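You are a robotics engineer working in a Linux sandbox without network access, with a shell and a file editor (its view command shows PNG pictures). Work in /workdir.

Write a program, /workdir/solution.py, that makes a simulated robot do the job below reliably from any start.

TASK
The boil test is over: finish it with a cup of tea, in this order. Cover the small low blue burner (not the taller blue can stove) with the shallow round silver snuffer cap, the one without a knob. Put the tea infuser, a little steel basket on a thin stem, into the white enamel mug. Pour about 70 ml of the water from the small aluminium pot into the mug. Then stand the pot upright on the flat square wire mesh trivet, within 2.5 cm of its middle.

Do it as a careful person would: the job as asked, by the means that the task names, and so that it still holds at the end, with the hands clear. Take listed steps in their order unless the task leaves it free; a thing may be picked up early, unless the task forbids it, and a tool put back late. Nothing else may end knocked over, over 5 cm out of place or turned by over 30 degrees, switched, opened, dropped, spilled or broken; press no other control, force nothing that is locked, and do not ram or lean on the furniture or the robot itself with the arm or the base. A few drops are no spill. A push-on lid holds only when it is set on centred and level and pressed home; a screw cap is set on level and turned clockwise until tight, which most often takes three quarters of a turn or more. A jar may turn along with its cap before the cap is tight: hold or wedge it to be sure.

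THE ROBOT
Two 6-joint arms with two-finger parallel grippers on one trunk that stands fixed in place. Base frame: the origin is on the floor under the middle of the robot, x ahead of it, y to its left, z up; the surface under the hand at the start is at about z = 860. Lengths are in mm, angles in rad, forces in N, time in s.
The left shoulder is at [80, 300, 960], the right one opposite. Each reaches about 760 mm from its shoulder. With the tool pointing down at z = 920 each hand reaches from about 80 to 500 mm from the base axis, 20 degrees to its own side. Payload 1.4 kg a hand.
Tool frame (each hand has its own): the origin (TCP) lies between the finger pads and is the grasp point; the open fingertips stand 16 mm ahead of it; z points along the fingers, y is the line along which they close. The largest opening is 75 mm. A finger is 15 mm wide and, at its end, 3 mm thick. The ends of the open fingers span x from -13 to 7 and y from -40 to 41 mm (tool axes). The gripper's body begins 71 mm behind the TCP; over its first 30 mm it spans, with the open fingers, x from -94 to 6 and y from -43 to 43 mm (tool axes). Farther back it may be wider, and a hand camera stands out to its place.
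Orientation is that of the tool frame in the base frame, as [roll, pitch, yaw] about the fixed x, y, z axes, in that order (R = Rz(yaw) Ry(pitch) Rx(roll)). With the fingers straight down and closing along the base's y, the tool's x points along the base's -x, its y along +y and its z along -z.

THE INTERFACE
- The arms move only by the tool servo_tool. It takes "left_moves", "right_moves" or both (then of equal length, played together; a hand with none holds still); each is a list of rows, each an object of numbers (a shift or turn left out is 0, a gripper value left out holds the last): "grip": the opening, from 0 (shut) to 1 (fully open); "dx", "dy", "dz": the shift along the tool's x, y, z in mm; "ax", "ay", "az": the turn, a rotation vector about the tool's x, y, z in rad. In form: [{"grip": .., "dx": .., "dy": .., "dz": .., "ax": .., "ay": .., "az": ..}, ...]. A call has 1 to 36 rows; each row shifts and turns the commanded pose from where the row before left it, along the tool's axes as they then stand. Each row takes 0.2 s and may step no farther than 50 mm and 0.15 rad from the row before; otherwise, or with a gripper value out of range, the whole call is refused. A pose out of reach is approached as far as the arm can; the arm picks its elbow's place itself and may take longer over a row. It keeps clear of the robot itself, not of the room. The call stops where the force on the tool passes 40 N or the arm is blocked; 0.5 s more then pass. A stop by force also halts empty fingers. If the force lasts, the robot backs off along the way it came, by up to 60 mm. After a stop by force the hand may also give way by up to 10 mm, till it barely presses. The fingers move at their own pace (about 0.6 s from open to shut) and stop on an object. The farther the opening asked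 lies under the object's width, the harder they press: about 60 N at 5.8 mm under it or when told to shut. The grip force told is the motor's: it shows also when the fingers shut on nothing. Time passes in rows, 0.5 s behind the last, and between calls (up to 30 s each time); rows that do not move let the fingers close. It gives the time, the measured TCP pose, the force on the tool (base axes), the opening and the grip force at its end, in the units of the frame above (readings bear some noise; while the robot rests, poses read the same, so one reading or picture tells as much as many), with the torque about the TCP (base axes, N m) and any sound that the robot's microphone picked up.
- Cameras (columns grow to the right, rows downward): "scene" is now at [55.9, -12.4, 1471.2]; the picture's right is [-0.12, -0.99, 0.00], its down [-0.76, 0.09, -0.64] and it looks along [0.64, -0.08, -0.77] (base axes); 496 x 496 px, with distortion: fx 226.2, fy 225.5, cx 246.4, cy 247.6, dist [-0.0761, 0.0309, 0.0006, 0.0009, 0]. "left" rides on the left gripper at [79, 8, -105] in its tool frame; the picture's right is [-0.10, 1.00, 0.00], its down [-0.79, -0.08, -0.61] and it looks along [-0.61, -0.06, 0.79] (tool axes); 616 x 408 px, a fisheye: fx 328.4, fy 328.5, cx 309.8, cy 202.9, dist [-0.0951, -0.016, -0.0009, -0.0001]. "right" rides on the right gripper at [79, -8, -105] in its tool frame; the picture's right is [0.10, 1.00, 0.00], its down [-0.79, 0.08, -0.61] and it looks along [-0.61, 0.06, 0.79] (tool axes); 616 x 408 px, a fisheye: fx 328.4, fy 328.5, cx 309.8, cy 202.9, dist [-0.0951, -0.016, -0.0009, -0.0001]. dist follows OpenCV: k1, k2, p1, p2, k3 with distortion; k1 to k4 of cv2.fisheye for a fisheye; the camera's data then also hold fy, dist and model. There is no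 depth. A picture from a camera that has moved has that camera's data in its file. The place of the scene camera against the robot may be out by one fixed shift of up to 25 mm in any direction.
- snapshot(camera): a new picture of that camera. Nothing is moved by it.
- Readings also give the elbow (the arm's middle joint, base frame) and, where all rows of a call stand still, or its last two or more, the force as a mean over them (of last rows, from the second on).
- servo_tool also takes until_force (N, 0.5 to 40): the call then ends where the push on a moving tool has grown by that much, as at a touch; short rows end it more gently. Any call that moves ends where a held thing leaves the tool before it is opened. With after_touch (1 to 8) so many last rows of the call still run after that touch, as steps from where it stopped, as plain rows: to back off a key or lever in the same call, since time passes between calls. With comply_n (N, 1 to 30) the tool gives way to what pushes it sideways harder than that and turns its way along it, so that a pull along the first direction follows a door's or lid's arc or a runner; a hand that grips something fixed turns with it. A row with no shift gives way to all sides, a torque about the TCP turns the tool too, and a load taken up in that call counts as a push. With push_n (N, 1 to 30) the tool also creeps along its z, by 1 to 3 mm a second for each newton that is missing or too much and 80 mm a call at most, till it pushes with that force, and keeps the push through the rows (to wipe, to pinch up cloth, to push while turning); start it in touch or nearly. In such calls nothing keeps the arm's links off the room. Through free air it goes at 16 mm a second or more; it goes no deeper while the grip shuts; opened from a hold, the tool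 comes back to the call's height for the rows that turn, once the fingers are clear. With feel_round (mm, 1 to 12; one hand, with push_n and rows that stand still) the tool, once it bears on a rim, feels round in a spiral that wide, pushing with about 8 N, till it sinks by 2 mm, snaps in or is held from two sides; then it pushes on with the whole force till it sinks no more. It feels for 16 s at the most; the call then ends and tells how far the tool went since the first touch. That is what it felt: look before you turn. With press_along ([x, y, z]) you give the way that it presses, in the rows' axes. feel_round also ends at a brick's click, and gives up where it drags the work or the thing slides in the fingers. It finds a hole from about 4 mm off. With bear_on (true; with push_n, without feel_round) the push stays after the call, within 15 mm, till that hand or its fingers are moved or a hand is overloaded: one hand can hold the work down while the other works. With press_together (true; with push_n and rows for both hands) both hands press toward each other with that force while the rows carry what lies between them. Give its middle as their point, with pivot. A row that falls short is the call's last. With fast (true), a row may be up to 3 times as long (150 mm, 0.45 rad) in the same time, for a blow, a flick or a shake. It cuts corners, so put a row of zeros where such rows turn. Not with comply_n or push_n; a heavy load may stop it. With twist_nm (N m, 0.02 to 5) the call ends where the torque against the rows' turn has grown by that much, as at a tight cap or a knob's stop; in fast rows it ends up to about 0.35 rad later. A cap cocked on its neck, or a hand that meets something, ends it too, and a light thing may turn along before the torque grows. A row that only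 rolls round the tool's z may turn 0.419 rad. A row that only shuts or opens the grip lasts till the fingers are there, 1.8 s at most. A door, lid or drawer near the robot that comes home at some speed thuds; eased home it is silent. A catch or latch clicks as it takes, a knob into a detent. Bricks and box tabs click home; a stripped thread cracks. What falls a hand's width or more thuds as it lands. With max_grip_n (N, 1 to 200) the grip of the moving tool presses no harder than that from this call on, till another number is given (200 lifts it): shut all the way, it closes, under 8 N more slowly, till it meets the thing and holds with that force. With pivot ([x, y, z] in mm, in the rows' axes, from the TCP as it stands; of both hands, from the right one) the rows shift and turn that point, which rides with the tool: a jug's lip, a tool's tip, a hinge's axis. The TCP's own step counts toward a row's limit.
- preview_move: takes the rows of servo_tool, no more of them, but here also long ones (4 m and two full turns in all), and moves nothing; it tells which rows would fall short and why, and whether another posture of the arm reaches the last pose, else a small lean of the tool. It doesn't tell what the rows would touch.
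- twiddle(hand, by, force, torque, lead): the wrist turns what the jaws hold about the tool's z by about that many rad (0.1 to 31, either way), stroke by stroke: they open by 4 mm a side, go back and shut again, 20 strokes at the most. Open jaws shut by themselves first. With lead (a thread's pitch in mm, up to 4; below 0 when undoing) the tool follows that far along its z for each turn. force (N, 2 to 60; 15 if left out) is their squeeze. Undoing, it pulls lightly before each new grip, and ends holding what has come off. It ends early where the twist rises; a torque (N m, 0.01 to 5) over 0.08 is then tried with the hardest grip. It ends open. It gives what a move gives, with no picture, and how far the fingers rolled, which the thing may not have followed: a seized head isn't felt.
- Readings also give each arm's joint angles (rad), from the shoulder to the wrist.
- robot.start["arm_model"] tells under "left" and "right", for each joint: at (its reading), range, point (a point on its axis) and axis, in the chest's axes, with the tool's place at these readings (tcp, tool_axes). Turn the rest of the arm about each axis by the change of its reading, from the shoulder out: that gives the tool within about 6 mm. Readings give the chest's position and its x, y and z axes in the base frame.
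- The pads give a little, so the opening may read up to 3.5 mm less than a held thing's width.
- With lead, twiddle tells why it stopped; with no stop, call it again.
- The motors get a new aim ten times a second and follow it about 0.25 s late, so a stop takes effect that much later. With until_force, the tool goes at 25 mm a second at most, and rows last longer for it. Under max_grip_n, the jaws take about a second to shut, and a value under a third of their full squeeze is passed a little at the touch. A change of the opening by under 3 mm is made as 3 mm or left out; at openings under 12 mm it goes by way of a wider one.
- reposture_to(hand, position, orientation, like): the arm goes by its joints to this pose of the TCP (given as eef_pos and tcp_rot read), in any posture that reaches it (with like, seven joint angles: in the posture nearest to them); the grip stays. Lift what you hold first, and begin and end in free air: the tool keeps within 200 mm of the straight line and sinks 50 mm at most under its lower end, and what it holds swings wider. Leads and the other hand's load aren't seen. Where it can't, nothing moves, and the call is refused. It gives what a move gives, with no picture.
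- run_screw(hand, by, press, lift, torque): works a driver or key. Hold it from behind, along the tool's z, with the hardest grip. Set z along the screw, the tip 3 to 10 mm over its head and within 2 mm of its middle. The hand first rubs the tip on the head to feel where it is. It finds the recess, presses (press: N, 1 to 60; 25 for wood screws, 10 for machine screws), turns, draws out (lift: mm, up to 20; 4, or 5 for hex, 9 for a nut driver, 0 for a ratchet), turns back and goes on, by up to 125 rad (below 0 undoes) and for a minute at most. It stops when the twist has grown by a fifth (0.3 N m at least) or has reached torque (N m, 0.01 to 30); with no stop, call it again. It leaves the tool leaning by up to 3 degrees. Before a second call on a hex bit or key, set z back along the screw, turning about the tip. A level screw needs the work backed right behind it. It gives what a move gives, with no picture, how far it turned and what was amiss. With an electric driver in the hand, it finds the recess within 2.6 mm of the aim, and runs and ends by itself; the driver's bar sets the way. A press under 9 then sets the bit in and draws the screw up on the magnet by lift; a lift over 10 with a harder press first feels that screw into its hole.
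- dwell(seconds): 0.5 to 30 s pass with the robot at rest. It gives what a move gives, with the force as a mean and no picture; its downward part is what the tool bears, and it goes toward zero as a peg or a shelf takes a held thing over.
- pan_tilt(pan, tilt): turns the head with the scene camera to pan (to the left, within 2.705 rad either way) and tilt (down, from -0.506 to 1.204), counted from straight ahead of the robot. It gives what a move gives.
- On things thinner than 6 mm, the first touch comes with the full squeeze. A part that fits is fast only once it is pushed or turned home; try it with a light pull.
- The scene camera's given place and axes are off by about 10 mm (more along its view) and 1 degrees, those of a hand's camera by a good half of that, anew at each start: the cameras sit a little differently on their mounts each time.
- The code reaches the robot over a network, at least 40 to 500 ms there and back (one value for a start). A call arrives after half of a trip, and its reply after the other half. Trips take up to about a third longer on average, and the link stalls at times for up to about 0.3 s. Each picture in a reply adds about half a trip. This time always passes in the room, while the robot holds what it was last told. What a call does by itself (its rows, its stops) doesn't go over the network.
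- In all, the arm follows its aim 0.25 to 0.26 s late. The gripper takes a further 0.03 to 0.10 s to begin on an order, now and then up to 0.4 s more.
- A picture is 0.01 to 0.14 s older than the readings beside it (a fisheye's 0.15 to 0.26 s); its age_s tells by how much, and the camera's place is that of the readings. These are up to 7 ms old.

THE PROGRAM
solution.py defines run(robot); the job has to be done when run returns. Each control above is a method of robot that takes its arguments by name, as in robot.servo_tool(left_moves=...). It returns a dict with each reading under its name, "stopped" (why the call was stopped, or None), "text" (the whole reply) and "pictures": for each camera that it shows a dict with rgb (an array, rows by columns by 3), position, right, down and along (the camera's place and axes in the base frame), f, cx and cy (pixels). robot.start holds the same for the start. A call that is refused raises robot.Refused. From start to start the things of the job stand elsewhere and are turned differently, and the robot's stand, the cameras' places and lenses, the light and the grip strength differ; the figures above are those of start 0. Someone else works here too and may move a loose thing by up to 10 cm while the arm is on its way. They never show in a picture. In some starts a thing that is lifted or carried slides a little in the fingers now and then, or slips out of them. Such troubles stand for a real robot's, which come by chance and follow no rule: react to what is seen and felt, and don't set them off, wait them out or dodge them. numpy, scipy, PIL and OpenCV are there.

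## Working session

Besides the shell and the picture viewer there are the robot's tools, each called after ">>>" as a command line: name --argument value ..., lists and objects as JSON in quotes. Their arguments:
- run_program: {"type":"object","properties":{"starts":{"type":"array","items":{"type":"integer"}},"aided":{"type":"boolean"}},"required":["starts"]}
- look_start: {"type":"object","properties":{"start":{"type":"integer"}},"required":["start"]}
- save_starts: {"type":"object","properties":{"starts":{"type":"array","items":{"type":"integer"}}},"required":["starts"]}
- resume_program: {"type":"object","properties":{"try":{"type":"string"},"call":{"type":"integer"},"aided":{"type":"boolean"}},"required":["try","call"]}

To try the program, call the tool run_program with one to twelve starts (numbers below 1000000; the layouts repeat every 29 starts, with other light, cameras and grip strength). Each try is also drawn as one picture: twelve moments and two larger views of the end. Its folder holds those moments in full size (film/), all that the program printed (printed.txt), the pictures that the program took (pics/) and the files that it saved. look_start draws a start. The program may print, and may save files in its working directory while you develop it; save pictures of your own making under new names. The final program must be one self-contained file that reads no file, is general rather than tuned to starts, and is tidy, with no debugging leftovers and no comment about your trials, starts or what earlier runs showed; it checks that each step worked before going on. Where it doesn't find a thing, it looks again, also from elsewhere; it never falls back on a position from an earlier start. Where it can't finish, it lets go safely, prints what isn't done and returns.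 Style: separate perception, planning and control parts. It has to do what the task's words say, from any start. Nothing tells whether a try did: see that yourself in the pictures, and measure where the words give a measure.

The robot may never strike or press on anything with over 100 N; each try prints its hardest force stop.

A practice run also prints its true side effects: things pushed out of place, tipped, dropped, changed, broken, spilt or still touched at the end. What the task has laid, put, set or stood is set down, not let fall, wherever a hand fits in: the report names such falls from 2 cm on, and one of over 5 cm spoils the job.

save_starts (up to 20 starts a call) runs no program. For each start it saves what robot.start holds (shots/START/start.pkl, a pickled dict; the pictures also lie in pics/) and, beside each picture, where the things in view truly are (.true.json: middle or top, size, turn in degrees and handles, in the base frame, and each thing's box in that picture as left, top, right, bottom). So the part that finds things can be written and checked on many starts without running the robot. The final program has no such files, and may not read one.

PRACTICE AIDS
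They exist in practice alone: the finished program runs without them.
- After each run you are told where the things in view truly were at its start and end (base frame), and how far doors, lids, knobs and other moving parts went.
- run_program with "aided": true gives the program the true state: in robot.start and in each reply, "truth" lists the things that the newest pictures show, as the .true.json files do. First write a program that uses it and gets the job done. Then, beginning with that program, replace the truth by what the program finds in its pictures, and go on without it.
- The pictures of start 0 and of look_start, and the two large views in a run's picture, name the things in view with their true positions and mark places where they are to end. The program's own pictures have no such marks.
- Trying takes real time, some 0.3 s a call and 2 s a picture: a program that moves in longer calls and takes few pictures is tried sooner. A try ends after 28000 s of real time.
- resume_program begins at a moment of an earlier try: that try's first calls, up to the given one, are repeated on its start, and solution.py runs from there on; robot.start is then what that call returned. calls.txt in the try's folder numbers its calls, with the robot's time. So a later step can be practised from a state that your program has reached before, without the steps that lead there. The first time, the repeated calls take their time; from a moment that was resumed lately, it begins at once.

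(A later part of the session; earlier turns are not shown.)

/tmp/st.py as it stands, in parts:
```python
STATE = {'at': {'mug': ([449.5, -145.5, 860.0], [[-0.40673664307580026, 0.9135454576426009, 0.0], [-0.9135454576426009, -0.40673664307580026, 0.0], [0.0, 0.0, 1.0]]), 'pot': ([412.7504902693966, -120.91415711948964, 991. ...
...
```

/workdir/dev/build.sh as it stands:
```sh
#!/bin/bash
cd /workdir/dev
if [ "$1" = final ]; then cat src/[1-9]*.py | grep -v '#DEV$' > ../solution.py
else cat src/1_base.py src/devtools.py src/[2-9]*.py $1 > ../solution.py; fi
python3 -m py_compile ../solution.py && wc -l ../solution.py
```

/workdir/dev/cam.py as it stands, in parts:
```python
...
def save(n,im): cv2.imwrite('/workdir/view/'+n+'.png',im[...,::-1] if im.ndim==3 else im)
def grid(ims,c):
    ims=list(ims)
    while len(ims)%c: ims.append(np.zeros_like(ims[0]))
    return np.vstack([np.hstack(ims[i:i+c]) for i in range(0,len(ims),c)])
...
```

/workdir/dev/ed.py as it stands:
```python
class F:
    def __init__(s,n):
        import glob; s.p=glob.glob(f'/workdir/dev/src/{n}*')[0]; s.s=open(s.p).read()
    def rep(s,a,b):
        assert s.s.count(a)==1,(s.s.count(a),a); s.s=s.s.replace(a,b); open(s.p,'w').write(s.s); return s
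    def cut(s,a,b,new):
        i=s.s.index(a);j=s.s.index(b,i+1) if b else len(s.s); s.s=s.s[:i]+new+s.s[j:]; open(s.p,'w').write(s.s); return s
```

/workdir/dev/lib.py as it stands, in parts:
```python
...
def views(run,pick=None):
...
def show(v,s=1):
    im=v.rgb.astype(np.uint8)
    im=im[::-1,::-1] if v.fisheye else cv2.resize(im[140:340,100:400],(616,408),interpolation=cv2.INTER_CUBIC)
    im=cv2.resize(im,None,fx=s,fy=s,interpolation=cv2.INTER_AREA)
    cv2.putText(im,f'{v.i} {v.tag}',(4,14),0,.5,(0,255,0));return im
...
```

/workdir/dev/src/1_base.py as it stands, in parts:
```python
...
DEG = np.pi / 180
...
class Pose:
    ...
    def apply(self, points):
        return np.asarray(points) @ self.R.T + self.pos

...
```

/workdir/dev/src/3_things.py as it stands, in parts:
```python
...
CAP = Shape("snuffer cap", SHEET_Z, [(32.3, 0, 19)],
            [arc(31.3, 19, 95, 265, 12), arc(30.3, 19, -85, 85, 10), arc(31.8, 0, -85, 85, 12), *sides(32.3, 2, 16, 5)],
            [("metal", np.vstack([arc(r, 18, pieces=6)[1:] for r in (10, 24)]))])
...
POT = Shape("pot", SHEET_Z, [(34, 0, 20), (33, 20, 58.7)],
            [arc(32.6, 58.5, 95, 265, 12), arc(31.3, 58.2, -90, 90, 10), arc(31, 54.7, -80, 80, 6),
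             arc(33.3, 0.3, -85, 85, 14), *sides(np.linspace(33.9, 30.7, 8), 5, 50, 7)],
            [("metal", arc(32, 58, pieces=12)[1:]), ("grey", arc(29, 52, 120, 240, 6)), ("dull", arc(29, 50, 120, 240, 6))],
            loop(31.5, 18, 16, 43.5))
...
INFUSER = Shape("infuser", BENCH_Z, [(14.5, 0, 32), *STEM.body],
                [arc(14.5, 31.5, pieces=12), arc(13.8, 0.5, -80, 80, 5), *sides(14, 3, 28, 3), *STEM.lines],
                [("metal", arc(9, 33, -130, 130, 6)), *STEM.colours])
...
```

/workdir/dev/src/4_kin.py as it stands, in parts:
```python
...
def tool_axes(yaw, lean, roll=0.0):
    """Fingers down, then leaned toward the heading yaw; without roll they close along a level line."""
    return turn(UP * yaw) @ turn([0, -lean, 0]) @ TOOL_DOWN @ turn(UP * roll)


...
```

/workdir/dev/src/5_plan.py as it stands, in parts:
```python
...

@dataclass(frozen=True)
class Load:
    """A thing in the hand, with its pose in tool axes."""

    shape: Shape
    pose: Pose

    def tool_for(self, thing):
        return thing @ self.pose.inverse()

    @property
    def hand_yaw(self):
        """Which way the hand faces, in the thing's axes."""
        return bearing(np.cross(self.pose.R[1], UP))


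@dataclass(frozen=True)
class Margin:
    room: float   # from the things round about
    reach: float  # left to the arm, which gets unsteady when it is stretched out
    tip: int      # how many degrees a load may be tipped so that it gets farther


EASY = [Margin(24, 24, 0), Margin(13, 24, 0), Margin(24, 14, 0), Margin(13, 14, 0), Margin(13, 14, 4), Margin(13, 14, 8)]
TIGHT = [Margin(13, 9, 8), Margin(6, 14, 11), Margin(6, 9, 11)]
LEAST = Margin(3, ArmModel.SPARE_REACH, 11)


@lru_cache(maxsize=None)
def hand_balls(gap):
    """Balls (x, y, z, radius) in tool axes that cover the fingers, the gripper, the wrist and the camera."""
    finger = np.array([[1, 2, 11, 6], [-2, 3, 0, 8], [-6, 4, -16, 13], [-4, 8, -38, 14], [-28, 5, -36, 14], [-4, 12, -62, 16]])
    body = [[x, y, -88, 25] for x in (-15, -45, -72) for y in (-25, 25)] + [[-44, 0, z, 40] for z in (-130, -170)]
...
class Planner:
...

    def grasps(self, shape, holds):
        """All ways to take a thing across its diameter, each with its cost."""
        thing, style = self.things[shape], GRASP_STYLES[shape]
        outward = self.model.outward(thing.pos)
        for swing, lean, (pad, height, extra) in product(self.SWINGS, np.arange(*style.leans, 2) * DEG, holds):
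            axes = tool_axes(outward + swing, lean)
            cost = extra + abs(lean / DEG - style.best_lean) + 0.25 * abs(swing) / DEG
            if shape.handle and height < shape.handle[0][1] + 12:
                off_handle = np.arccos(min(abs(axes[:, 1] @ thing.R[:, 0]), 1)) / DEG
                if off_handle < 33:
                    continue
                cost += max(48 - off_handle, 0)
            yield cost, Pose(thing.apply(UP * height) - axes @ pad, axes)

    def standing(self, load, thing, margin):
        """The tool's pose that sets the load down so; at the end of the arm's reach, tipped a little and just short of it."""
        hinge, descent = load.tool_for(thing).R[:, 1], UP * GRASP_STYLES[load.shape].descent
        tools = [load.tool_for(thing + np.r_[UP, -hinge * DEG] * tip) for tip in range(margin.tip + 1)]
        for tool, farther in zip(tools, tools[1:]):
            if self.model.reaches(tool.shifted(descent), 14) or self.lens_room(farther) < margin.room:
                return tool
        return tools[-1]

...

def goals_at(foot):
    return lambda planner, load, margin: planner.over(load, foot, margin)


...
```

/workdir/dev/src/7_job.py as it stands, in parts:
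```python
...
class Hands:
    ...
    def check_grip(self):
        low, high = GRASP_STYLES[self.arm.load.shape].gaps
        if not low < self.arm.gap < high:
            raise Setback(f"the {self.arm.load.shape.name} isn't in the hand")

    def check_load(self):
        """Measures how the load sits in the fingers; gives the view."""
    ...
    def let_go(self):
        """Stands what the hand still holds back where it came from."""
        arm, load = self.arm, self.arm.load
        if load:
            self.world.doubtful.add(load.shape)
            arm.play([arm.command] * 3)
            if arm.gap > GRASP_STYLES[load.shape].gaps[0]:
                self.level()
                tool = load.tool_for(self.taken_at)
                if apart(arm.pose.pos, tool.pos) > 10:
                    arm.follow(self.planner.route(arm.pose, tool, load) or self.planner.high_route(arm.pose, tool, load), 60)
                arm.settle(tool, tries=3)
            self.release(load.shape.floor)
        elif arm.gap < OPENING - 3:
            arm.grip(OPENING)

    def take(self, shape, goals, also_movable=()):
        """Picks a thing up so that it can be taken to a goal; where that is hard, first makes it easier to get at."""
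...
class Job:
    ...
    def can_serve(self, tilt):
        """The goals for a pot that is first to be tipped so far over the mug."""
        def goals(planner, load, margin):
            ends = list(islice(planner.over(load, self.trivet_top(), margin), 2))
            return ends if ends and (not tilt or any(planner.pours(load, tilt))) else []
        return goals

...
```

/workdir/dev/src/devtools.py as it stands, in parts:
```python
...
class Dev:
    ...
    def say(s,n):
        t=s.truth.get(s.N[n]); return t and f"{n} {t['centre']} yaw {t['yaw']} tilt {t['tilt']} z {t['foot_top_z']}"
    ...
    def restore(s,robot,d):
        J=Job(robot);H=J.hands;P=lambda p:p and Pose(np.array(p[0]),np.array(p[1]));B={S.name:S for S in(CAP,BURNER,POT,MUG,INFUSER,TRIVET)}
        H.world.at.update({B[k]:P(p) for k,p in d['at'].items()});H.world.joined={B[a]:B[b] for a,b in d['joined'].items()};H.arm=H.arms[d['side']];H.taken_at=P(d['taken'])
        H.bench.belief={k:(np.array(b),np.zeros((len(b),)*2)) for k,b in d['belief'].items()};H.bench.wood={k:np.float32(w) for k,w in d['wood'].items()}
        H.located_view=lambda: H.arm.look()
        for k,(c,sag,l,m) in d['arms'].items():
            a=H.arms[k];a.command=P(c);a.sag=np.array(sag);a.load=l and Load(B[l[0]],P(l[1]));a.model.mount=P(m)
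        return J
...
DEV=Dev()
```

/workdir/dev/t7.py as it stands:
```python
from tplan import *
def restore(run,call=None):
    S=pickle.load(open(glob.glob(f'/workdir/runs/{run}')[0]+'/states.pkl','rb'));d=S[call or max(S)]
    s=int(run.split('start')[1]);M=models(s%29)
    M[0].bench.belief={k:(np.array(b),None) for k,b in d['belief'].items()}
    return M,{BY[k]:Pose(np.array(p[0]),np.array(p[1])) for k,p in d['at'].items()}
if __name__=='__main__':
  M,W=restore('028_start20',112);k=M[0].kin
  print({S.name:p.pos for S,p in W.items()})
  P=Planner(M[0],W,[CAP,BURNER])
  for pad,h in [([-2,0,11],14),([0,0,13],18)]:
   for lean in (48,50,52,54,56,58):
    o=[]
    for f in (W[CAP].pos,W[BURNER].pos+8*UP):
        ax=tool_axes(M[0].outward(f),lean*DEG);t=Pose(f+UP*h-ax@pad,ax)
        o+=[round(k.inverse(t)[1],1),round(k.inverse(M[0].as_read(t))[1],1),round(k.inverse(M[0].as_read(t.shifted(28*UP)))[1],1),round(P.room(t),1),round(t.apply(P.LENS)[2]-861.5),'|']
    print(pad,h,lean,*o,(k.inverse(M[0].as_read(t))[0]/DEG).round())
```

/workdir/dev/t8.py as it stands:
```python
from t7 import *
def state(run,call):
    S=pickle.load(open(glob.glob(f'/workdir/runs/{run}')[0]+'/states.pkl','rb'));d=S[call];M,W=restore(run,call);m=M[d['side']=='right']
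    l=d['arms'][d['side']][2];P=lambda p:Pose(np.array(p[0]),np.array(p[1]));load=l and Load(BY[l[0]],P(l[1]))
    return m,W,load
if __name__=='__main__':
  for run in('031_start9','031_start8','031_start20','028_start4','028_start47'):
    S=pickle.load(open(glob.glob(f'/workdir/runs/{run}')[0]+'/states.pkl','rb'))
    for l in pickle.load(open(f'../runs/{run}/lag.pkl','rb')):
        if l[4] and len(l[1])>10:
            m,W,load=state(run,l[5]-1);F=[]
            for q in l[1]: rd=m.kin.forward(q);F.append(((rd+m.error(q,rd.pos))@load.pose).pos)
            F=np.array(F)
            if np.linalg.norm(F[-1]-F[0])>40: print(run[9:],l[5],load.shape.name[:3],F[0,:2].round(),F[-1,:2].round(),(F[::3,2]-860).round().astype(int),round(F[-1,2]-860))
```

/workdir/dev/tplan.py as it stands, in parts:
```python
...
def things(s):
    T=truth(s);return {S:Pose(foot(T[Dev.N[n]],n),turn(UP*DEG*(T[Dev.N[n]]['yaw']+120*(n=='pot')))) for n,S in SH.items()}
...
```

>>> run_program --starts '[1,10,28,16]' --aided true

```text
start 1: the program ran to its end; ended at 467 s after 220 calls; force stops 0; side effects: none; picture: runs/035_start1/film.png
truly, at the start (base frame, mm): silver snuffer cap middle [622.0, 147.0, 871.0], turned -111.0 degrees; small blue burner middle [626.0, 8.0, 873.0], turned -140.0 degrees; steel tea infuser middle [540.0, 152.0, 912.0], turned -136.0 degrees; enamel mug middle [556.0, -243.0, 900.0], turned 116.0 degrees; aluminium pot middle [757.0, -48.0, 891.0], turned 93.0 degrees; mesh trivet top top [495.0, 30.0, 862.0], turned -90.0 degrees; square mesh trivet middle [495.0, 30.0, 861.0], turned -90.0 degrees; lighter trigger middle [617.0, 490.0, 881.0], slid to -0.0 (shut 0.0, open 3.0); scale power button middle [669.0, -182.0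, 876.0], slid to -0.0 (shut 0.0, open 2.0); scale tare button middle [693.0, -265.0, 876.0], slid to -0.0 (shut 0.0, open 2.0); green long lighter middle [619.0, 463.0, 870.0], turned -86.0 degrees; teaspoon middle [605.0, -500.0, 867.0], turned -87.0 degrees; white bottle cap middle [740.0, -345.0, 867.0], turned -90.0 degrees; black digital scale middle [736.0, -207.0, 869.0], turned -74.0 degrees; aluminium pot lid middle [745.0, 405.0, 870.0], turned -90.0 degrees; stopwatch start button middle [717.0, 492.0, 878.0], slid to -0.0 (shut 0.0, open 2.0)
truly, at the end (base frame, mm): silver snuffer cap middle [628.0, 10.0, 879.0], turned -122.0 degrees; small blue burner middle [626.0, 8.0, 873.0], turned -139.0 degrees; steel tea infuser middle [549.0, -259.0, 916.0], turned 161.0 degrees; enamel mug middle [556.0, -243.0, 900.0], turned 116.0 degrees; aluminium pot middle [785.0, -36.0, 891.0], turned 76.0 degrees; mesh trivet top top [495.0, 30.0, 862.0], turned -90.0 degrees; teaspoon middle [605.0, -500.0, 867.0], turned -87.0 degrees; green long lighter middle [619.0, 463.0, 870.0], turned -86.0 degrees; sponge middle [640.0, -665.0, 876.0]
truly, parts that move: lighter trigger slides from 0 (shut) to 3 (open) mm: -0 at the start, -0 to -0 on the way, -0 at the end; scale power button slides from 0 (shut) to 2 (open) mm: -0 at the start, -0 to -0 on the way, -0 at the end; scale tare button slides from 0 (shut) to 2 (open) mm: -0 at the start, -0 to -0 on the way, -0 at the end; stopwatch start button slides from 0 (shut) to 2 (open) mm: -0 at the start, -0 to -0 on the way, -0 at the end; stopwatch reset button slides from 0 (shut) to 2 (open) mm: -0 at the start, -0 to -0 on the way, -0 at the end; thermometer power button slides from 0 (shut) to 2 (open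) mm: -0 at the start, -0 to -0 on the way, -0 at the end; thermometer unit button slides from 0 (shut) to 2 (open) mm: -0 at the start, -0 to -0 on the way, -0 at the end

start 10: the program ran to its end; ended at 447 s after 232 calls; force stops 0; side effects: none; picture: runs/035_start10/film.png
truly, at the start (base frame, mm): silver snuffer cap middle [625.0, 161.0, 871.0], turned 47.0 degrees; small blue burner middle [647.0, 68.0, 873.0], turned 74.0 degrees; steel tea infuser middle [558.0, 241.0, 912.0], turned 31.0 degrees; enamel mug middle [495.0, -218.0, 900.0], turned 172.0 degrees; aluminium pot middle [615.0, -22.0, 891.0], turned 77.0 degrees; mesh trivet top top [495.0, 30.0, 862.0], turned -90.0 degrees; square mesh trivet middle [495.0, 30.0, 861.0], turned -90.0 degrees; lighter trigger middle [617.0, 490.0, 881.0], slid to -0.0 (shut 0.0, open 3.0); green long lighter middle [619.0, 463.0, 870.0], turned -86.0 degrees; aluminium pot lid middle [745.0, 405.0, 870.0], turned -90.0 degrees; teaspoon middle [605.0, -500.0, 867.0], turned -87.0 degrees; scale power button middle [669.0, -182.0, 876.0], slid to -0.0 (shut 0.0, open 2.0); aluminium heat sheet middle [694.0, 30.0, 861.0], turned -90.0 degrees; scale tare button middle [693.0, -265.0, 876.0], slid to -0.0 (shut 0.0, open 2.0); stopwatch reset button middle [722.0, 515.0, 878.0], slid to -0.0 (shut 0.0, open 2.0); grey stopwatch middle [735.0, 500.0, 868.0], turned -102.0 degrees
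truly, at the end (base frame, mm): silver snuffer cap middle [645.0, 70.0, 879.0], turned -5.0 degrees; small blue burner middle [647.0, 68.0, 873.0], turned 74.0 degrees; steel tea infuser middle [496.0, -226.0, 916.0], turned -12.0 degrees; enamel mug middle [495.0, -218.0, 900.0], turned 172.0 degrees; aluminium pot middle [491.0, 28.0, 891.0], turned 88.0 degrees; mesh trivet top top [495.0, 30.0, 862.0], turned -90.0 degrees; teaspoon middle [605.0, -500.0, 867.0], turned -87.0 degrees; green long lighter middle [619.0, 463.0, 870.0], turned -86.0 degrees; sponge middle [640.0, -665.0, 876.0]
truly, parts that move: lighter trigger slides from 0 (shut) to 3 (open) mm: -0 at the start, -0 to -0 on the way, -0 at the end; scale power button slides from 0 (shut) to 2 (open) mm: -0 at the start, -0 to -0 on the way, -0 at the end; scale tare button slides from 0 (shut) to 2 (open) mm: -0 at the start, -0 to -0 on the way, -0 at the end; stopwatch reset button slides from 0 (shut) to 2 (open) mm: -0 at the start, -0 to -0 on the way, -0 at the end; stopwatch start button slides from 0 (shut) to 2 (open) mm: -0 at the start, -0 to -0 on the way, -0 at the end

start 28: the program ran to its end; ended at 498 s after 246 calls; force stops 0; side effects: none; picture: runs/035_start28/film.png
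truly, at the start (base frame, mm): silver snuffer cap middle [632.0, 8.0, 871.0], turned 0.0 degrees; small blue burner middle [610.0, -105.0, 873.0], turned 60.0 degrees; steel tea infuser middle [446.0, 8.0, 912.0], turned 17.0 degrees; enamel mug middle [463.0, -280.0, 900.0], turned -80.0 degrees; aluminium pot middle [727.0, -150.0, 891.0], turned 153.0 degrees; mesh trivet top top [495.0, -70.0, 862.0], turned -90.0 degrees; lighter trigger middle [617.0, 390.0, 881.0], slid to -0.0 (shut 0.0, open 3.0); green long lighter middle [619.0, 363.0, 870.0], turned -86.0 degrees; square mesh trivet middle [495.0, -70.0, 861.0], turned -90.0 degrees; aluminium pot lid middle [745.0, 305.0, 870.0], turned -90.0 degrees; grey stopwatch middle [735.0, 400.0, 868.0], turned -102.0 degrees; scale power button middle [669.0, -282.0, 876.0], slid to -0.0 (shut 0.0, open 2.0); scale tare button middle [693.0, -365.0, 876.0], slid to -0.0 (shut 0.0, open 2.0); small measuring cup middle [795.0, 205.0, 880.0], turned -70.0 degrees; notebook middle [735.0, 535.0, 866.0], turned -86.0 degrees; pen middle [815.0, 400.0, 865.0], turned -82.0 degrees
truly, at the end (base frame, mm): silver snuffer cap middle [609.0, -107.0, 879.0], turned -28.0 degrees; steel tea infuser middle [445.0, -267.0, 916.0], turned -19.0 degrees; enamel mug middle [463.0, -280.0, 900.0], turned -80.0 degrees; aluminium pot middle [491.0, -75.0, 891.0], turned 143.0 degrees; mesh trivet top top [495.0, -70.0, 862.0], turned -90.0 degrees; green long lighter middle [619.0, 363.0, 870.0], turned -86.0 degrees; teaspoon middle [605.0, -600.0, 867.0], turned -87.0 degrees; scale power button middle [669.0, -282.0, 876.0], slid to -0.0 (shut 0.0, open 2.0)
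truly, parts that move: lighter trigger slides from 0 (shut) to 3 (open) mm: -0 at the start, -0 to -0 on the way, -0 at the end; scale power button slides from 0 (shut) to 2 (open) mm: -0 at the start, -0 to -0 on the way, -0 at the end; scale tare button slides from 0 (shut) to 2 (open) mm: -0 at the start, -0 to -0 on the way, -0 at the end; stopwatch start button slides from 0 (shut) to 2 (open) mm: -0 at the start, -0 to -0 on the way, -0 at the end; stopwatch reset button slides from 0 (shut) to 2 (open) mm: -0 at the start, -0 to -0 on the way, -0 at the end

start 16: the program ran to its end; ended at 498 s after 244 calls; force stops 0; side effects: none; picture: runs/035_start16/film.png
truly, at the start (base frame, mm): silver snuffer cap middle [649.0, 166.0, 871.0], turned 80.0 degrees; small blue burner middle [615.0, 61.0, 873.0], turned -170.0 degrees; steel tea infuser middle [549.0, 176.0, 912.0], turned 80.0 degrees; enamel mug middle [367.0, -210.0, 900.0], turned -156.0 degrees; aluminium pot middle [704.0, -54.0, 891.0], turned 56.0 degrees; mesh trivet top top [495.0, 30.0, 862.0], turned -90.0 degrees; scale tare button middle [693.0, -265.0, 876.0], slid to -0.0 (shut 0.0, open 2.0); scale power button middle [669.0, -182.0, 876.0], slid to -0.0 (shut 0.0, open 2.0); teaspoon middle [605.0, -500.0, 867.0], turned -87.0 degrees; white bottle cap middle [740.0, -345.0, 867.0], turned -90.0 degrees; black digital scale middle [736.0, -207.0, 869.0], turned -74.0 degrees; square mesh trivet middle [495.0, 30.0, 861.0], turned -90.0 degrees; green long lighter middle [619.0, 463.0, 870.0], turned -86.0 degrees; thermometer power button middle [847.0, -385.0, 888.0], slid to -0.0 (shut 0.0, open 2.0); aluminium pot lid middle [745.0, 405.0, 870.0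], turned -90.0 degrees; dark weighing dish middle [853.0, -181.0, 875.0], turned -90.0 degrees
truly, at the end (base frame, mm): silver snuffer cap middle [613.0, 60.0, 879.0], turned 70.0 degrees; small blue burner middle [615.0, 61.0, 873.0], turned -170.0 degrees; steel tea infuser middle [368.0, -208.0, 916.0], turned 27.0 degrees; enamel mug middle [367.0, -210.0, 900.0], turned -156.0 degrees; aluminium pot middle [492.0, 30.0, 891.0], turned 73.0 degrees; mesh trivet top top [495.0, 30.0, 862.0], turned -90.0 degrees; green long lighter middle [619.0, 463.0, 870.0], turned -86.0 degrees; teaspoon middle [605.0, -500.0, 867.0], turned -87.0 degrees
truly, parts that move: scale tare button slides from 0 (shut) to 2 (open) mm: -0 at the start, -0 to -0 on the way, -0 at the end; scale power button slides from 0 (shut) to 2 (open) mm: -0 at the start, -0 to -0 on the way, -0 at the end; thermometer power button slides from 0 (shut) to 2 (open) mm: -0 at the start, -0 to -0 on the way, -0 at the end; lighter trigger slides from 0 (shut) to 3 (open) mm: -0 at the start, -0 to -0 on the way, -0 at the end; stopwatch start button slides from 0 (shut) to 2 (open) mm: -0 at the start, -0 to -0 on the way, -0 at the end; stopwatch reset button slides from 0 (shut) to 2 (open) mm: -0 at the start, -0 to -0 on the way, -0 at the end
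```

```bash
cd /workdir/dev; python3 sm.py 035
```

```text
## 035_start1 search 0.71 0.66 0.83 0.58 0.66 0.82 unlocated 0 mount 0.98 0.96
  shift infuser [400. 0. 860.] infuser c46 left l28 s0 (24,24,0) r.71 cap c78 left l46 s0 (24,24,8) r.64 c.90[-5,3,1] END [9.47 -1.46 8.] bur 0.00
  infuser c131 right l34 s0 (24,24,6) r.77 END 0.78
  w3 [95. 86. 95.] shift pot [700. -80. 860.] pot c184 right l72 s0 (13,14,96) r.61 SETBACK 192 the pot isn't in the hand w3 [93. 87. 93.] Not done: pour the water and stand the pot on the trivet (the pot can't be taken to its place) USE 592 MB 74 s cpu 467 s 220 calls
## 035_start10 search 0.68 0.75 0.66 0.64 0.58 0.76 unlocated 0 mount 0.97 0.93
  cap c46 left l46 s25 (24,24,22) r.72 c.89 END [2.1 0.26 8.] bur 0.00
  infuser c96 left l56 s0 (13,14,28) r.40 END 0.72
  w3 [100. 97. 100.] pot c152 right l48 s0 (24,24,2) r.55 v31L.61[-1,1,7,0,-3] pour c180 34.8 77.3 way -64 hand -20 c.62 w4 [35. 38. 36.] END tri 0.74 [0 0] [1.78 -2.15 2.] POURED 63 USE 585 MB 60 s cpu 447 s 232 calls
## 035_start16 search 0.60 0.70 0.80 0.61 0.65 0.84 unlocated 0 mount 0.99 0.95
  shift infuser [400. 0. 860.] infuser c46 left l28 s0 (24,24,0) r.73 cap c77 left l44 s0 (24,24,6) r.64 c.90 END [0.57 -2.28 8.] bur 0.00
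  infuser c125 right l28 s0 (24,24,0) r.80 END 0.71
  w3 [95. 88. 93.] pot c171 right l60 s0 (24,24,14) r.62 pour c191 36.8 80.8 way 90 hand 46 c.42 w4 [32. 36. 34.] END tri 0.72 [0 0] [1.89 -2.39 2.] POURED 59 USE 606 MB 61 s cpu 498 s 244 calls
## 035_start28 search 0.69 0.71 0.79 0.57 0.60 0.79 unlocated 0 mount 0.93 0.99
  cap c45 right l46 s0 (24,24,8) r.26[3,1,8] SETBACK 51 the cap isn't where it was cap c58 left l50 s0 (13,14,20) r.69 c.78[-1,-1,5] END [0.56 -2.27 8.] bur 0.00
  infuser c111 right l28 s0 (24,24,0) r.73 END 0.67
  w3 [98. 86. 97.] pot c162 right l64 s25 (13,24,45) r.60 pour c191 35.8 78.9 way -69 hand -25 c.67 w4 [30. 31. 35.] END tri 0.68 [0 0] [-0.61 -0.33 2.] POURED 64 USE 602 MB 63 s cpu 498 s 246 calls
```

```bash
cd /workdir/dev; sed -n '/== pour/,$p' ../runs/035_start1/log.txt | cut -c1-200 | head -22; sed -n '/== cover/,/SETBACK/p' ../runs/035_start28/log.txt | cut -c1-200; sed -n '/== pour/,/^pour/p' ../runs/035_start10/log.txt | cut -c1-200 | tail -16; cat resume.sh
cat > t16.py <<'E'
from t8 import *
ims=[show(v) for v in views('035_start1',lambda i,d:186<d['call']<200)[:1]]+[show(v) for v in views('035_start28',lambda i,d:i==12)]
save('a',grid(ims,2))
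E
python3 t16.py
```

```text
== pour the water and stand the pot on the trivet 168 343.6
 v30 right True 713 1604 [ 0.3 -0.9 -0.1 -0.   0.1  0. ] 1
  v30 pot 0.74 [ 2 -2]
 v31 right True 912 1616 [-0.1 -0.7 -0.1 -0.  -0.   0. ] 1
 v32 right True 141 325 [ 0.6  1.4  0.8 -0.2  0.1  0.1] 3
 v33 right True 135 343 [ 2.3 -0.   0.5 -0.3 -0.1  0.3] 5
  water 3 [95. 86. 95.] handle -276 pot [757.0, -48.0, 891.0] yaw 93.0 tilt 0 z [862.0, 920.0]
 v34 right True 1153 1714 [-0.1  0.5 -0.3 -0.1  0.   0.1] 1
  v34 pot 0.74 [ 0 -2]
shift pot [700. -80. 860.]
pick pot c184 right lean 72 swing 0 (13, 14, 96)
   settle -6.1 [ 0.4 -0.8 -0.7] 0.2 sag -4.9
  v35 ready 0.61 [-2.86 -1.9   0.74] vs truth [ 1.1 -3.7  0.6] tilt 0.0/0
   settle [0.4 0.8 1.4] 0.3 sag -4.9
   settle [-0.6  1.   0.1] 0.4 sag -4.9
  shut 0.0 [ 0.57 -0.82 -0.16] lag [-0.07 -0.36 -4.51] vs truth [-26.7 -14.2   0.6] tilt 0.0/0
SETBACK 192 the pot isn't in the hand
 v36 right True 1325 1788 [ 0.2 -0.7  0.  -0.   0.1 -0. ] 1
  v36 pot 0.69 [30 12]
 v37 right True 1311 1830 [ 0.3 -0.4 -0.2  0.1 -0.   0.1] 1
  v37 pot 0.63 [0 0]
 v38 right True 1469 1828 [-0.2 -0.3 -0.2  0.1 -0.  -0. ] 0
== cover the burner 42 76.2
 v11 right True 1115 1491 [ 0.7 -0.8  0.2 -0.2 -0.   0. ] 1
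  v11 pot 0.77 [2 0] | snu 0.65 [-6  0]
pick snuffer cap c45 right lean 46 swing 0 (24, 24, 8)
   settle 6.0 4.7 [ 0.1 -1.   1.3] 0.2 sag 8.5
  v12 ready 0.26 [3.32 1.04 8.23] vs truth [-28.2 -57.5   8.2] tilt 0.0/0
  v12 pot 0.52 [11 -2] | bur 0.88 [4 0] | snu 0.43 sight 1.0 wide 0.79 [36 58]
SETBACK 51 the snuffer cap isn't where it was
pick pot c152 right lean 48 swing 0 (24, 24, 2)
   settle [ 0.3 -1.2  0.7] 0.2 sag 0.0
  v30 ready 0.55 [-2.83 -1.86  1.75] vs truth [-0.2 -2.2  1.6] tilt 0.0/0
   settle -2.6 [-0.2  0.7 -0.4] 0.1 sag -2.1
   settle -2.0 [-1.3  0.1 -1. ] 0.5 sag -3.7
  shut 62.3 [ 1.17 -0.18  0.75] lag [-0.33 -0.45 -4.33] vs truth [-1.2 -0.2  1.6] tilt 0.0/0
   settle 9.9 7.4 5.7 4.1 4.1 [0.  0.3 1.4] 0.6 sag 21.2
  v31 load 0.61 gap 62.6 [-0.9  0.6  7.  -0.  -3.4] vs truth [4.1 2.4 1.3] tilt 2.6/1
  route 23 40
   settle -9.7 -4.8 -3.8 [-0.3  0.2 -2.4] 0.3 sag 6.8
  v32 load 0.65 gap 62.6 [-0.3 -0.6  0.3  0.   0. ] vs truth [4.1 1.  0.8] tilt 1.0/0
  v32 mug 0.60 [ 8 -2] | snu 0.47 [4 6] | tri 0.71 [1 1]
   settle [-2.   0.  -1.3] 0.8 sag 6.8
  v33 load 0.59 gap 62.6 [-0.5  0.3  0.6  0.   0. ] vs truth [ 5.1 -0.8  0.5] tilt 0.6/2
  v33 snu 0.56 [0 2]
pour c180 34.8 77.3 way -64 hand -20
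#!/bin/bash
# resume.sh run call experiment.py
cd /workdir/dev
python3 -c "
import pickle;print('STATE =',pickle.load(open('/workdir/runs/$1/states.pkl','rb'))[$2])" > /tmp/st.py
cat $3 >> /tmp/st.py; ./build.sh /tmp/st.py
```

View /workdir/view/a.png

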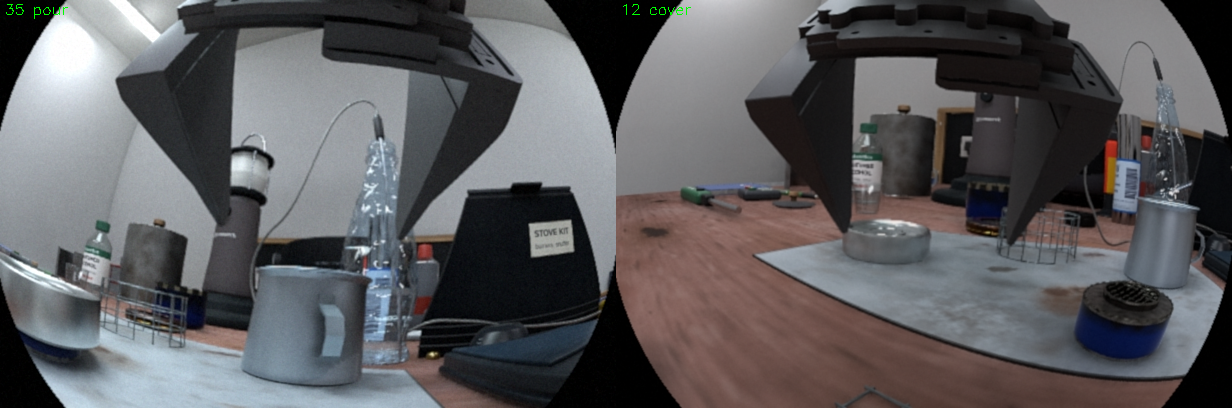

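```bash
cd /workdir/dev; python3 - <<'E'
from ed import F
f=F(5)
f.cut('    def grasps(self, shape, holds):','    def standing(','''    def grasps(self, shape, holds):
        """All ways to take a thing, each with its cost."""
        thing, style = self.things[shape], GRASP_STYLES[shape]
        outward = self.model.outward(thing.pos)
        for swing, lean, hold in product(self.SWINGS, np.arange(*style.leans, 2) * DEG, holds):
            axes = tool_axes(outward + swing, lean)
            cost = hold.cost + abs(lean / DEG - style.best_lean) + 0.25 * abs(swing) / DEG
            off_handle = np.arccos(min(abs(axes[:, 1] @ thing.R[:, 0]), 1)) / DEG
            if off_handle >= hold.off_handle:
                yield cost + max(1.45 * hold.off_handle - off_handle, 0), Pose(thing.apply(hold.point) - axes @ hold.pad, axes)

''')
f.cut('@dataclass(frozen=True)\nclass GraspStyle','def goals_at','''@dataclass(frozen=True)
class Hold:
    pad: tuple             # a point between the pads, in tool axes
    point: tuple           # the point of the thing that it goes to
    cost: float = 0
    off_handle: float = 0  # the least angle between the fingers' closing line and the thing's handle, in degrees


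@dataclass(frozen=True)
class GraspStyle:
    leans: tuple          # range of the hand's lean, in degrees
    best_lean: float
    force: float
    widths: tuple         # the openings at which the thing may be held
    descent: float        # how far it comes straight down to its goal
    holds: tuple
    far_holds: tuple = ()  # these reach farther, but serve only to bring the thing closer


GRASP_STYLES = {
    CAP: GraspStyle(leans=(20, 60), best_lean=38, force=20, widths=(63,), descent=28,
                    holds=(Hold((-1, 0, 7), (0, 0, 14.5)), Hold((-2, 0, 11), (0, 0, 14), 8)),
                    far_holds=(Hold((0, 0, 12), (0, 0, 19), 20),)),
    INFUSER: GraspStyle(leans=(14, 58), best_lean=28, force=25, widths=(10,), descent=88,
                        holds=(Hold((-1, 0, 6), (0, 0, 95)),)),
    POT: GraspStyle(leans=(36, 76), best_lean=46, force=60, widths=(63, 9), descent=20,
                    holds=(Hold((-1, 0, 3), (0, 0, 43), 0, 33), Hold((-2, 0, 7), (0, 0, 45), 8, 33)),
                    far_holds=(Hold((0, 0, 11), (0, 0, 59), 25), Hold((0, 0, 10), (44, 0, 36), 0, 65))),
}


''')
f=F(7)
f.rep('''        low, high = GRASP_STYLES[self.arm.load.shape].gaps
        if not low < self.arm.gap < high:
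''','''        if all(abs(self.arm.gap - width) > 6 for width in GRASP_STYLES[self.arm.load.shape].widths):
''')
f.rep("if arm.gap > GRASP_STYLES[load.shape].gaps[0]:","if arm.gap > 2:")
E
python3 tplan2.py a 1 8 9 11 17 2>&1
cat > x8.py <<'E'
def _run(robot):
    J=DEV.job=DEV.restore(robot,STATE);H=J.hands
    H.take(POT,J.can_serve(80*DEG));H.check_load();print(DEV.say('pot'))
E
./resume.sh 035_start1 184 x8.py
```

```text
1 shift inf [400   0] l l28 s0 (24,24,0) | l l44 s0 (24,24,6) | r l34 s0 (24,24,6) | shift pot [700 -80] r l62 s6 (6,14,30) | r l58 s0 (24,24,12) [ 7  0 14]
8 l l46 s0 (24,24,8) | l l54 s0 (13,14,26) | shift pot [ 700 -120] r l68 s0 (24,14,47) | r l56 s-15 (24,24,14) [0 1 2]
9 l l48 s-10 (24,24,12) | r l44 s0 (24,24,16) | shift pot [ 700 -120] r l70 s0 (13,9,49) | r l60 s-30 (24,24,27) [0 0 8]
11 l l52 s-10 (13,24,16) | r l44 s0 (24,24,16) | shift pot [680  20] l l68 s0 (13,24,47) | l l64 s-35 (13,14,35) [1 0 4]
17 l l40 s10 (24,24,4) | l l56 s0 (24,24,28) | shift pot [680 -40] r l60 s-6 (13,24,25) | r l56 s0 (24,24,10) [0 0 4]
1936 ../solution.py
```

>>> resume_program --try "035_start1" --call 185 --aided true

```text
start 1: the program ran to its end; ended at 499 s after 54 calls; force stops 0; side effects: pot is still touched; picture: runs/036_start1/film.png
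truly, at the start (base frame, mm): silver snuffer cap middle [622.0, 147.0, 871.0], turned -111.0 degrees; small blue burner middle [626.0, 8.0, 873.0], turned -140.0 degrees; steel tea infuser middle [540.0, 152.0, 912.0], turned -136.0 degrees; enamel mug middle [556.0, -243.0, 900.0], turned 116.0 degrees; aluminium pot middle [757.0, -48.0, 891.0], turned 93.0 degrees; mesh trivet top top [495.0, 30.0, 862.0], turned -90.0 degrees; square mesh trivet middle [495.0, 30.0, 861.0], turned -90.0 degrees; lighter trigger middle [617.0, 490.0, 881.0], slid to -0.0 (shut 0.0, open 3.0); scale power button middle [669.0, -182.0, 876.0], slid to -0.0 (shut 0.0, open 2.0); scale tare button middle [693.0, -265.0, 876.0], slid to -0.0 (shut 0.0, open 2.0); green long lighter middle [619.0, 463.0, 870.0], turned -86.0 degrees; teaspoon middle [605.0, -500.0, 867.0], turned -87.0 degrees; white bottle cap middle [740.0, -345.0, 867.0], turned -90.0 degrees; black digital scale middle [736.0, -207.0, 869.0], turned -74.0 degrees; aluminium pot lid middle [745.0, 405.0, 870.0], turned -90.0 degrees; stopwatch start button middle [717.0, 492.0, 878.0], slid to -0.0 (shut 0.0, open 2.0)
truly, at the end (base frame, mm): silver snuffer cap middle [628.0, 10.0, 879.0], turned -122.0 degrees; small blue burner middle [626.0, 8.0, 873.0], turned -139.0 degrees; steel tea infuser middle [549.0, -259.0, 916.0], turned 161.0 degrees; enamel mug middle [556.0, -243.0, 900.0], turned 116.0 degrees; aluminium pot middle [692.0, -113.0, 902.0], turned 56.0 degrees; mesh trivet top top [495.0, 30.0, 862.0], turned -90.0 degrees; scale power button middle [669.0, -182.0, 876.0], slid to -0.0 (shut 0.0, open 2.0); black digital scale middle [736.0, -207.0, 869.0], turned -74.0 degrees; scale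 tare button middle [693.0, -265.0, 876.0], slid to -0.0 (shut 0.0, open 2.0); aluminium heat sheet middle [694.0, 29.0, 861.0], turned -90.0 degrees; clear water bottle middle [852.0, -71.0, 958.0], turned -90.0 degrees; braided probe lead middle [863.0, -88.0, 937.0]; dark weighing dish middle [853.0, -181.0, 875.0], turned -90.0 degrees; small mesh pot stand middle [739.0, 68.0, 880.0], turned -62.0 degrees; thermometer probe middle [856.0, -78.0, 981.0], turned -90.0 degrees; white bottle cap middle [740.0, -345.0, 867.0], turned -90.0 degrees
truly, parts that move: lighter trigger slides from 0 (shut) to 3 (open) mm: -0 at the start, -0 to -0 on the way, -0 at the end; scale power button slides from 0 (shut) to 2 (open) mm: -0 at the start, -0 to -0 on the way, -0 at the end; scale tare button slides from 0 (shut) to 2 (open) mm: -0 at the start, -0 to -0 on the way, -0 at the end; stopwatch start button slides from 0 (shut) to 2 (open) mm: -0 at the start, -0 to -0 on the way, -0 at the end; stopwatch reset button slides from 0 (shut) to 2 (open) mm: -0 at the start, -0 to -0 on the way, -0 at the end; thermometer power button slides from 0 (shut) to 2 (open) mm: -0 at the start, -0 to -0 on the way, -0 at the end; thermometer unit button slides from 0 (shut) to 2 (open) mm: -0 at the start, -0 to -0 on the way, -0 at the end; kit bin lid turns from 0 (shut) to 110 (open) degrees: -0 at the start, -0 to -0 on the way, -0 at the end
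```

```bash
cd /workdir/dev; ./build.sh; cut -c1-180 ../runs/036*/log.txt
```

```text
1932 ../solution.py
  v0 pot 0.74 [2 0]
shift pot [ 700. -120.  860.]
pick pot c3 right lean 62 swing 0 (6, 14, 25)
   settle -8.6 [-0.5  0.4 -0.7] 0.1 sag -6.8
  v1 ready 0.46 [-1.55  0.05  1.93] vs truth [ 5.  -2.2  1.8] tilt 0.0/0
   settle 2.6 2.1 [-0.3  1.5  0.8] 0.2 sag -3.0
   settle -2.8 -1.9 [-0.3  0.3  0.9] 0.2 sag -6.8
  shut 7.4 [-0.07 -0.51 -1.58] lag [ 0.13  2.68 -5.17] vs truth [ 2.   1.  -0.2] tilt 0.0/3
   settle 15.5 10.5 [ 0.4 -0.7  3.5] 0.7 sag 14.0
  v2 load 0.43 gap 7.4 [-1.8  1.   2.7  0.  -3.4] vs truth [ 5.  -2.   1.5] tilt 2.7/3
  v3 load 0.39 gap 7.4 [-1.7 -0.4  2.   0.   0. ] vs truth [ 6.8 -2.9  1.3] tilt 1.0/1
   settle 7.6 3.3 [ 0.1 -0.4  0.5] 0.2 sag 22.7
   settle [-0.2 -0.4 -1.3] 0.2 sag 22.7
   settle -6.4 -4.0 -3.7 [-0.5 -0.6 -3.6] 0.7 sag 11.6
  down [0.47 0.57 2.56] lag [7.85 2.2  7.9 ]
  v4 pot 0.71 [0 0]
pick pot c38 right lean 56 swing -10 (24, 24, 12)
   settle [ 1.2  2.6 -0.9] 0.4 sag 0.0
  v5 ready 0.66 [-3.    0.57  3.05] vs truth [ 4.3 -2.2  1.4] tilt 0.0/0
   settle -1.8 -2.1 [-0.4 -0.5 -1.7] 0.4 sag -3.1
   settle -1.9 [0.8 0.1 0.1] 0.2 sag -4.6
  shut 62.4 [-0.61  0.02  0.21] lag [ 2.46 -1.16 -4.68] vs truth [ 4.3 -3.2  1.4] tilt 0.0/0
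   settle 13.5 8.3 3.8 [-0.7  0.5  2.2] 0.2 sag 15.8
  v6 load 0.53 gap 62.4 [ 0.4 -0.2  1.1  0.   0. ] vs truth [ 4.3 -2.8  2. ] tilt 0.1/0
pot [692.0, -113.0, 902.0] yaw 56.0 tilt 0 z [873.0, 932.0]
USE 347 MB 23 s cpu 499 s 54 calls
```

```bash
cd /workdir/dev; python3 - <<'E'
from ed import F
F(5).rep("widths=(63, 9)","widths=(63, 8.5)")
E
./build.sh
```

```text
1932 ../solution.py
```

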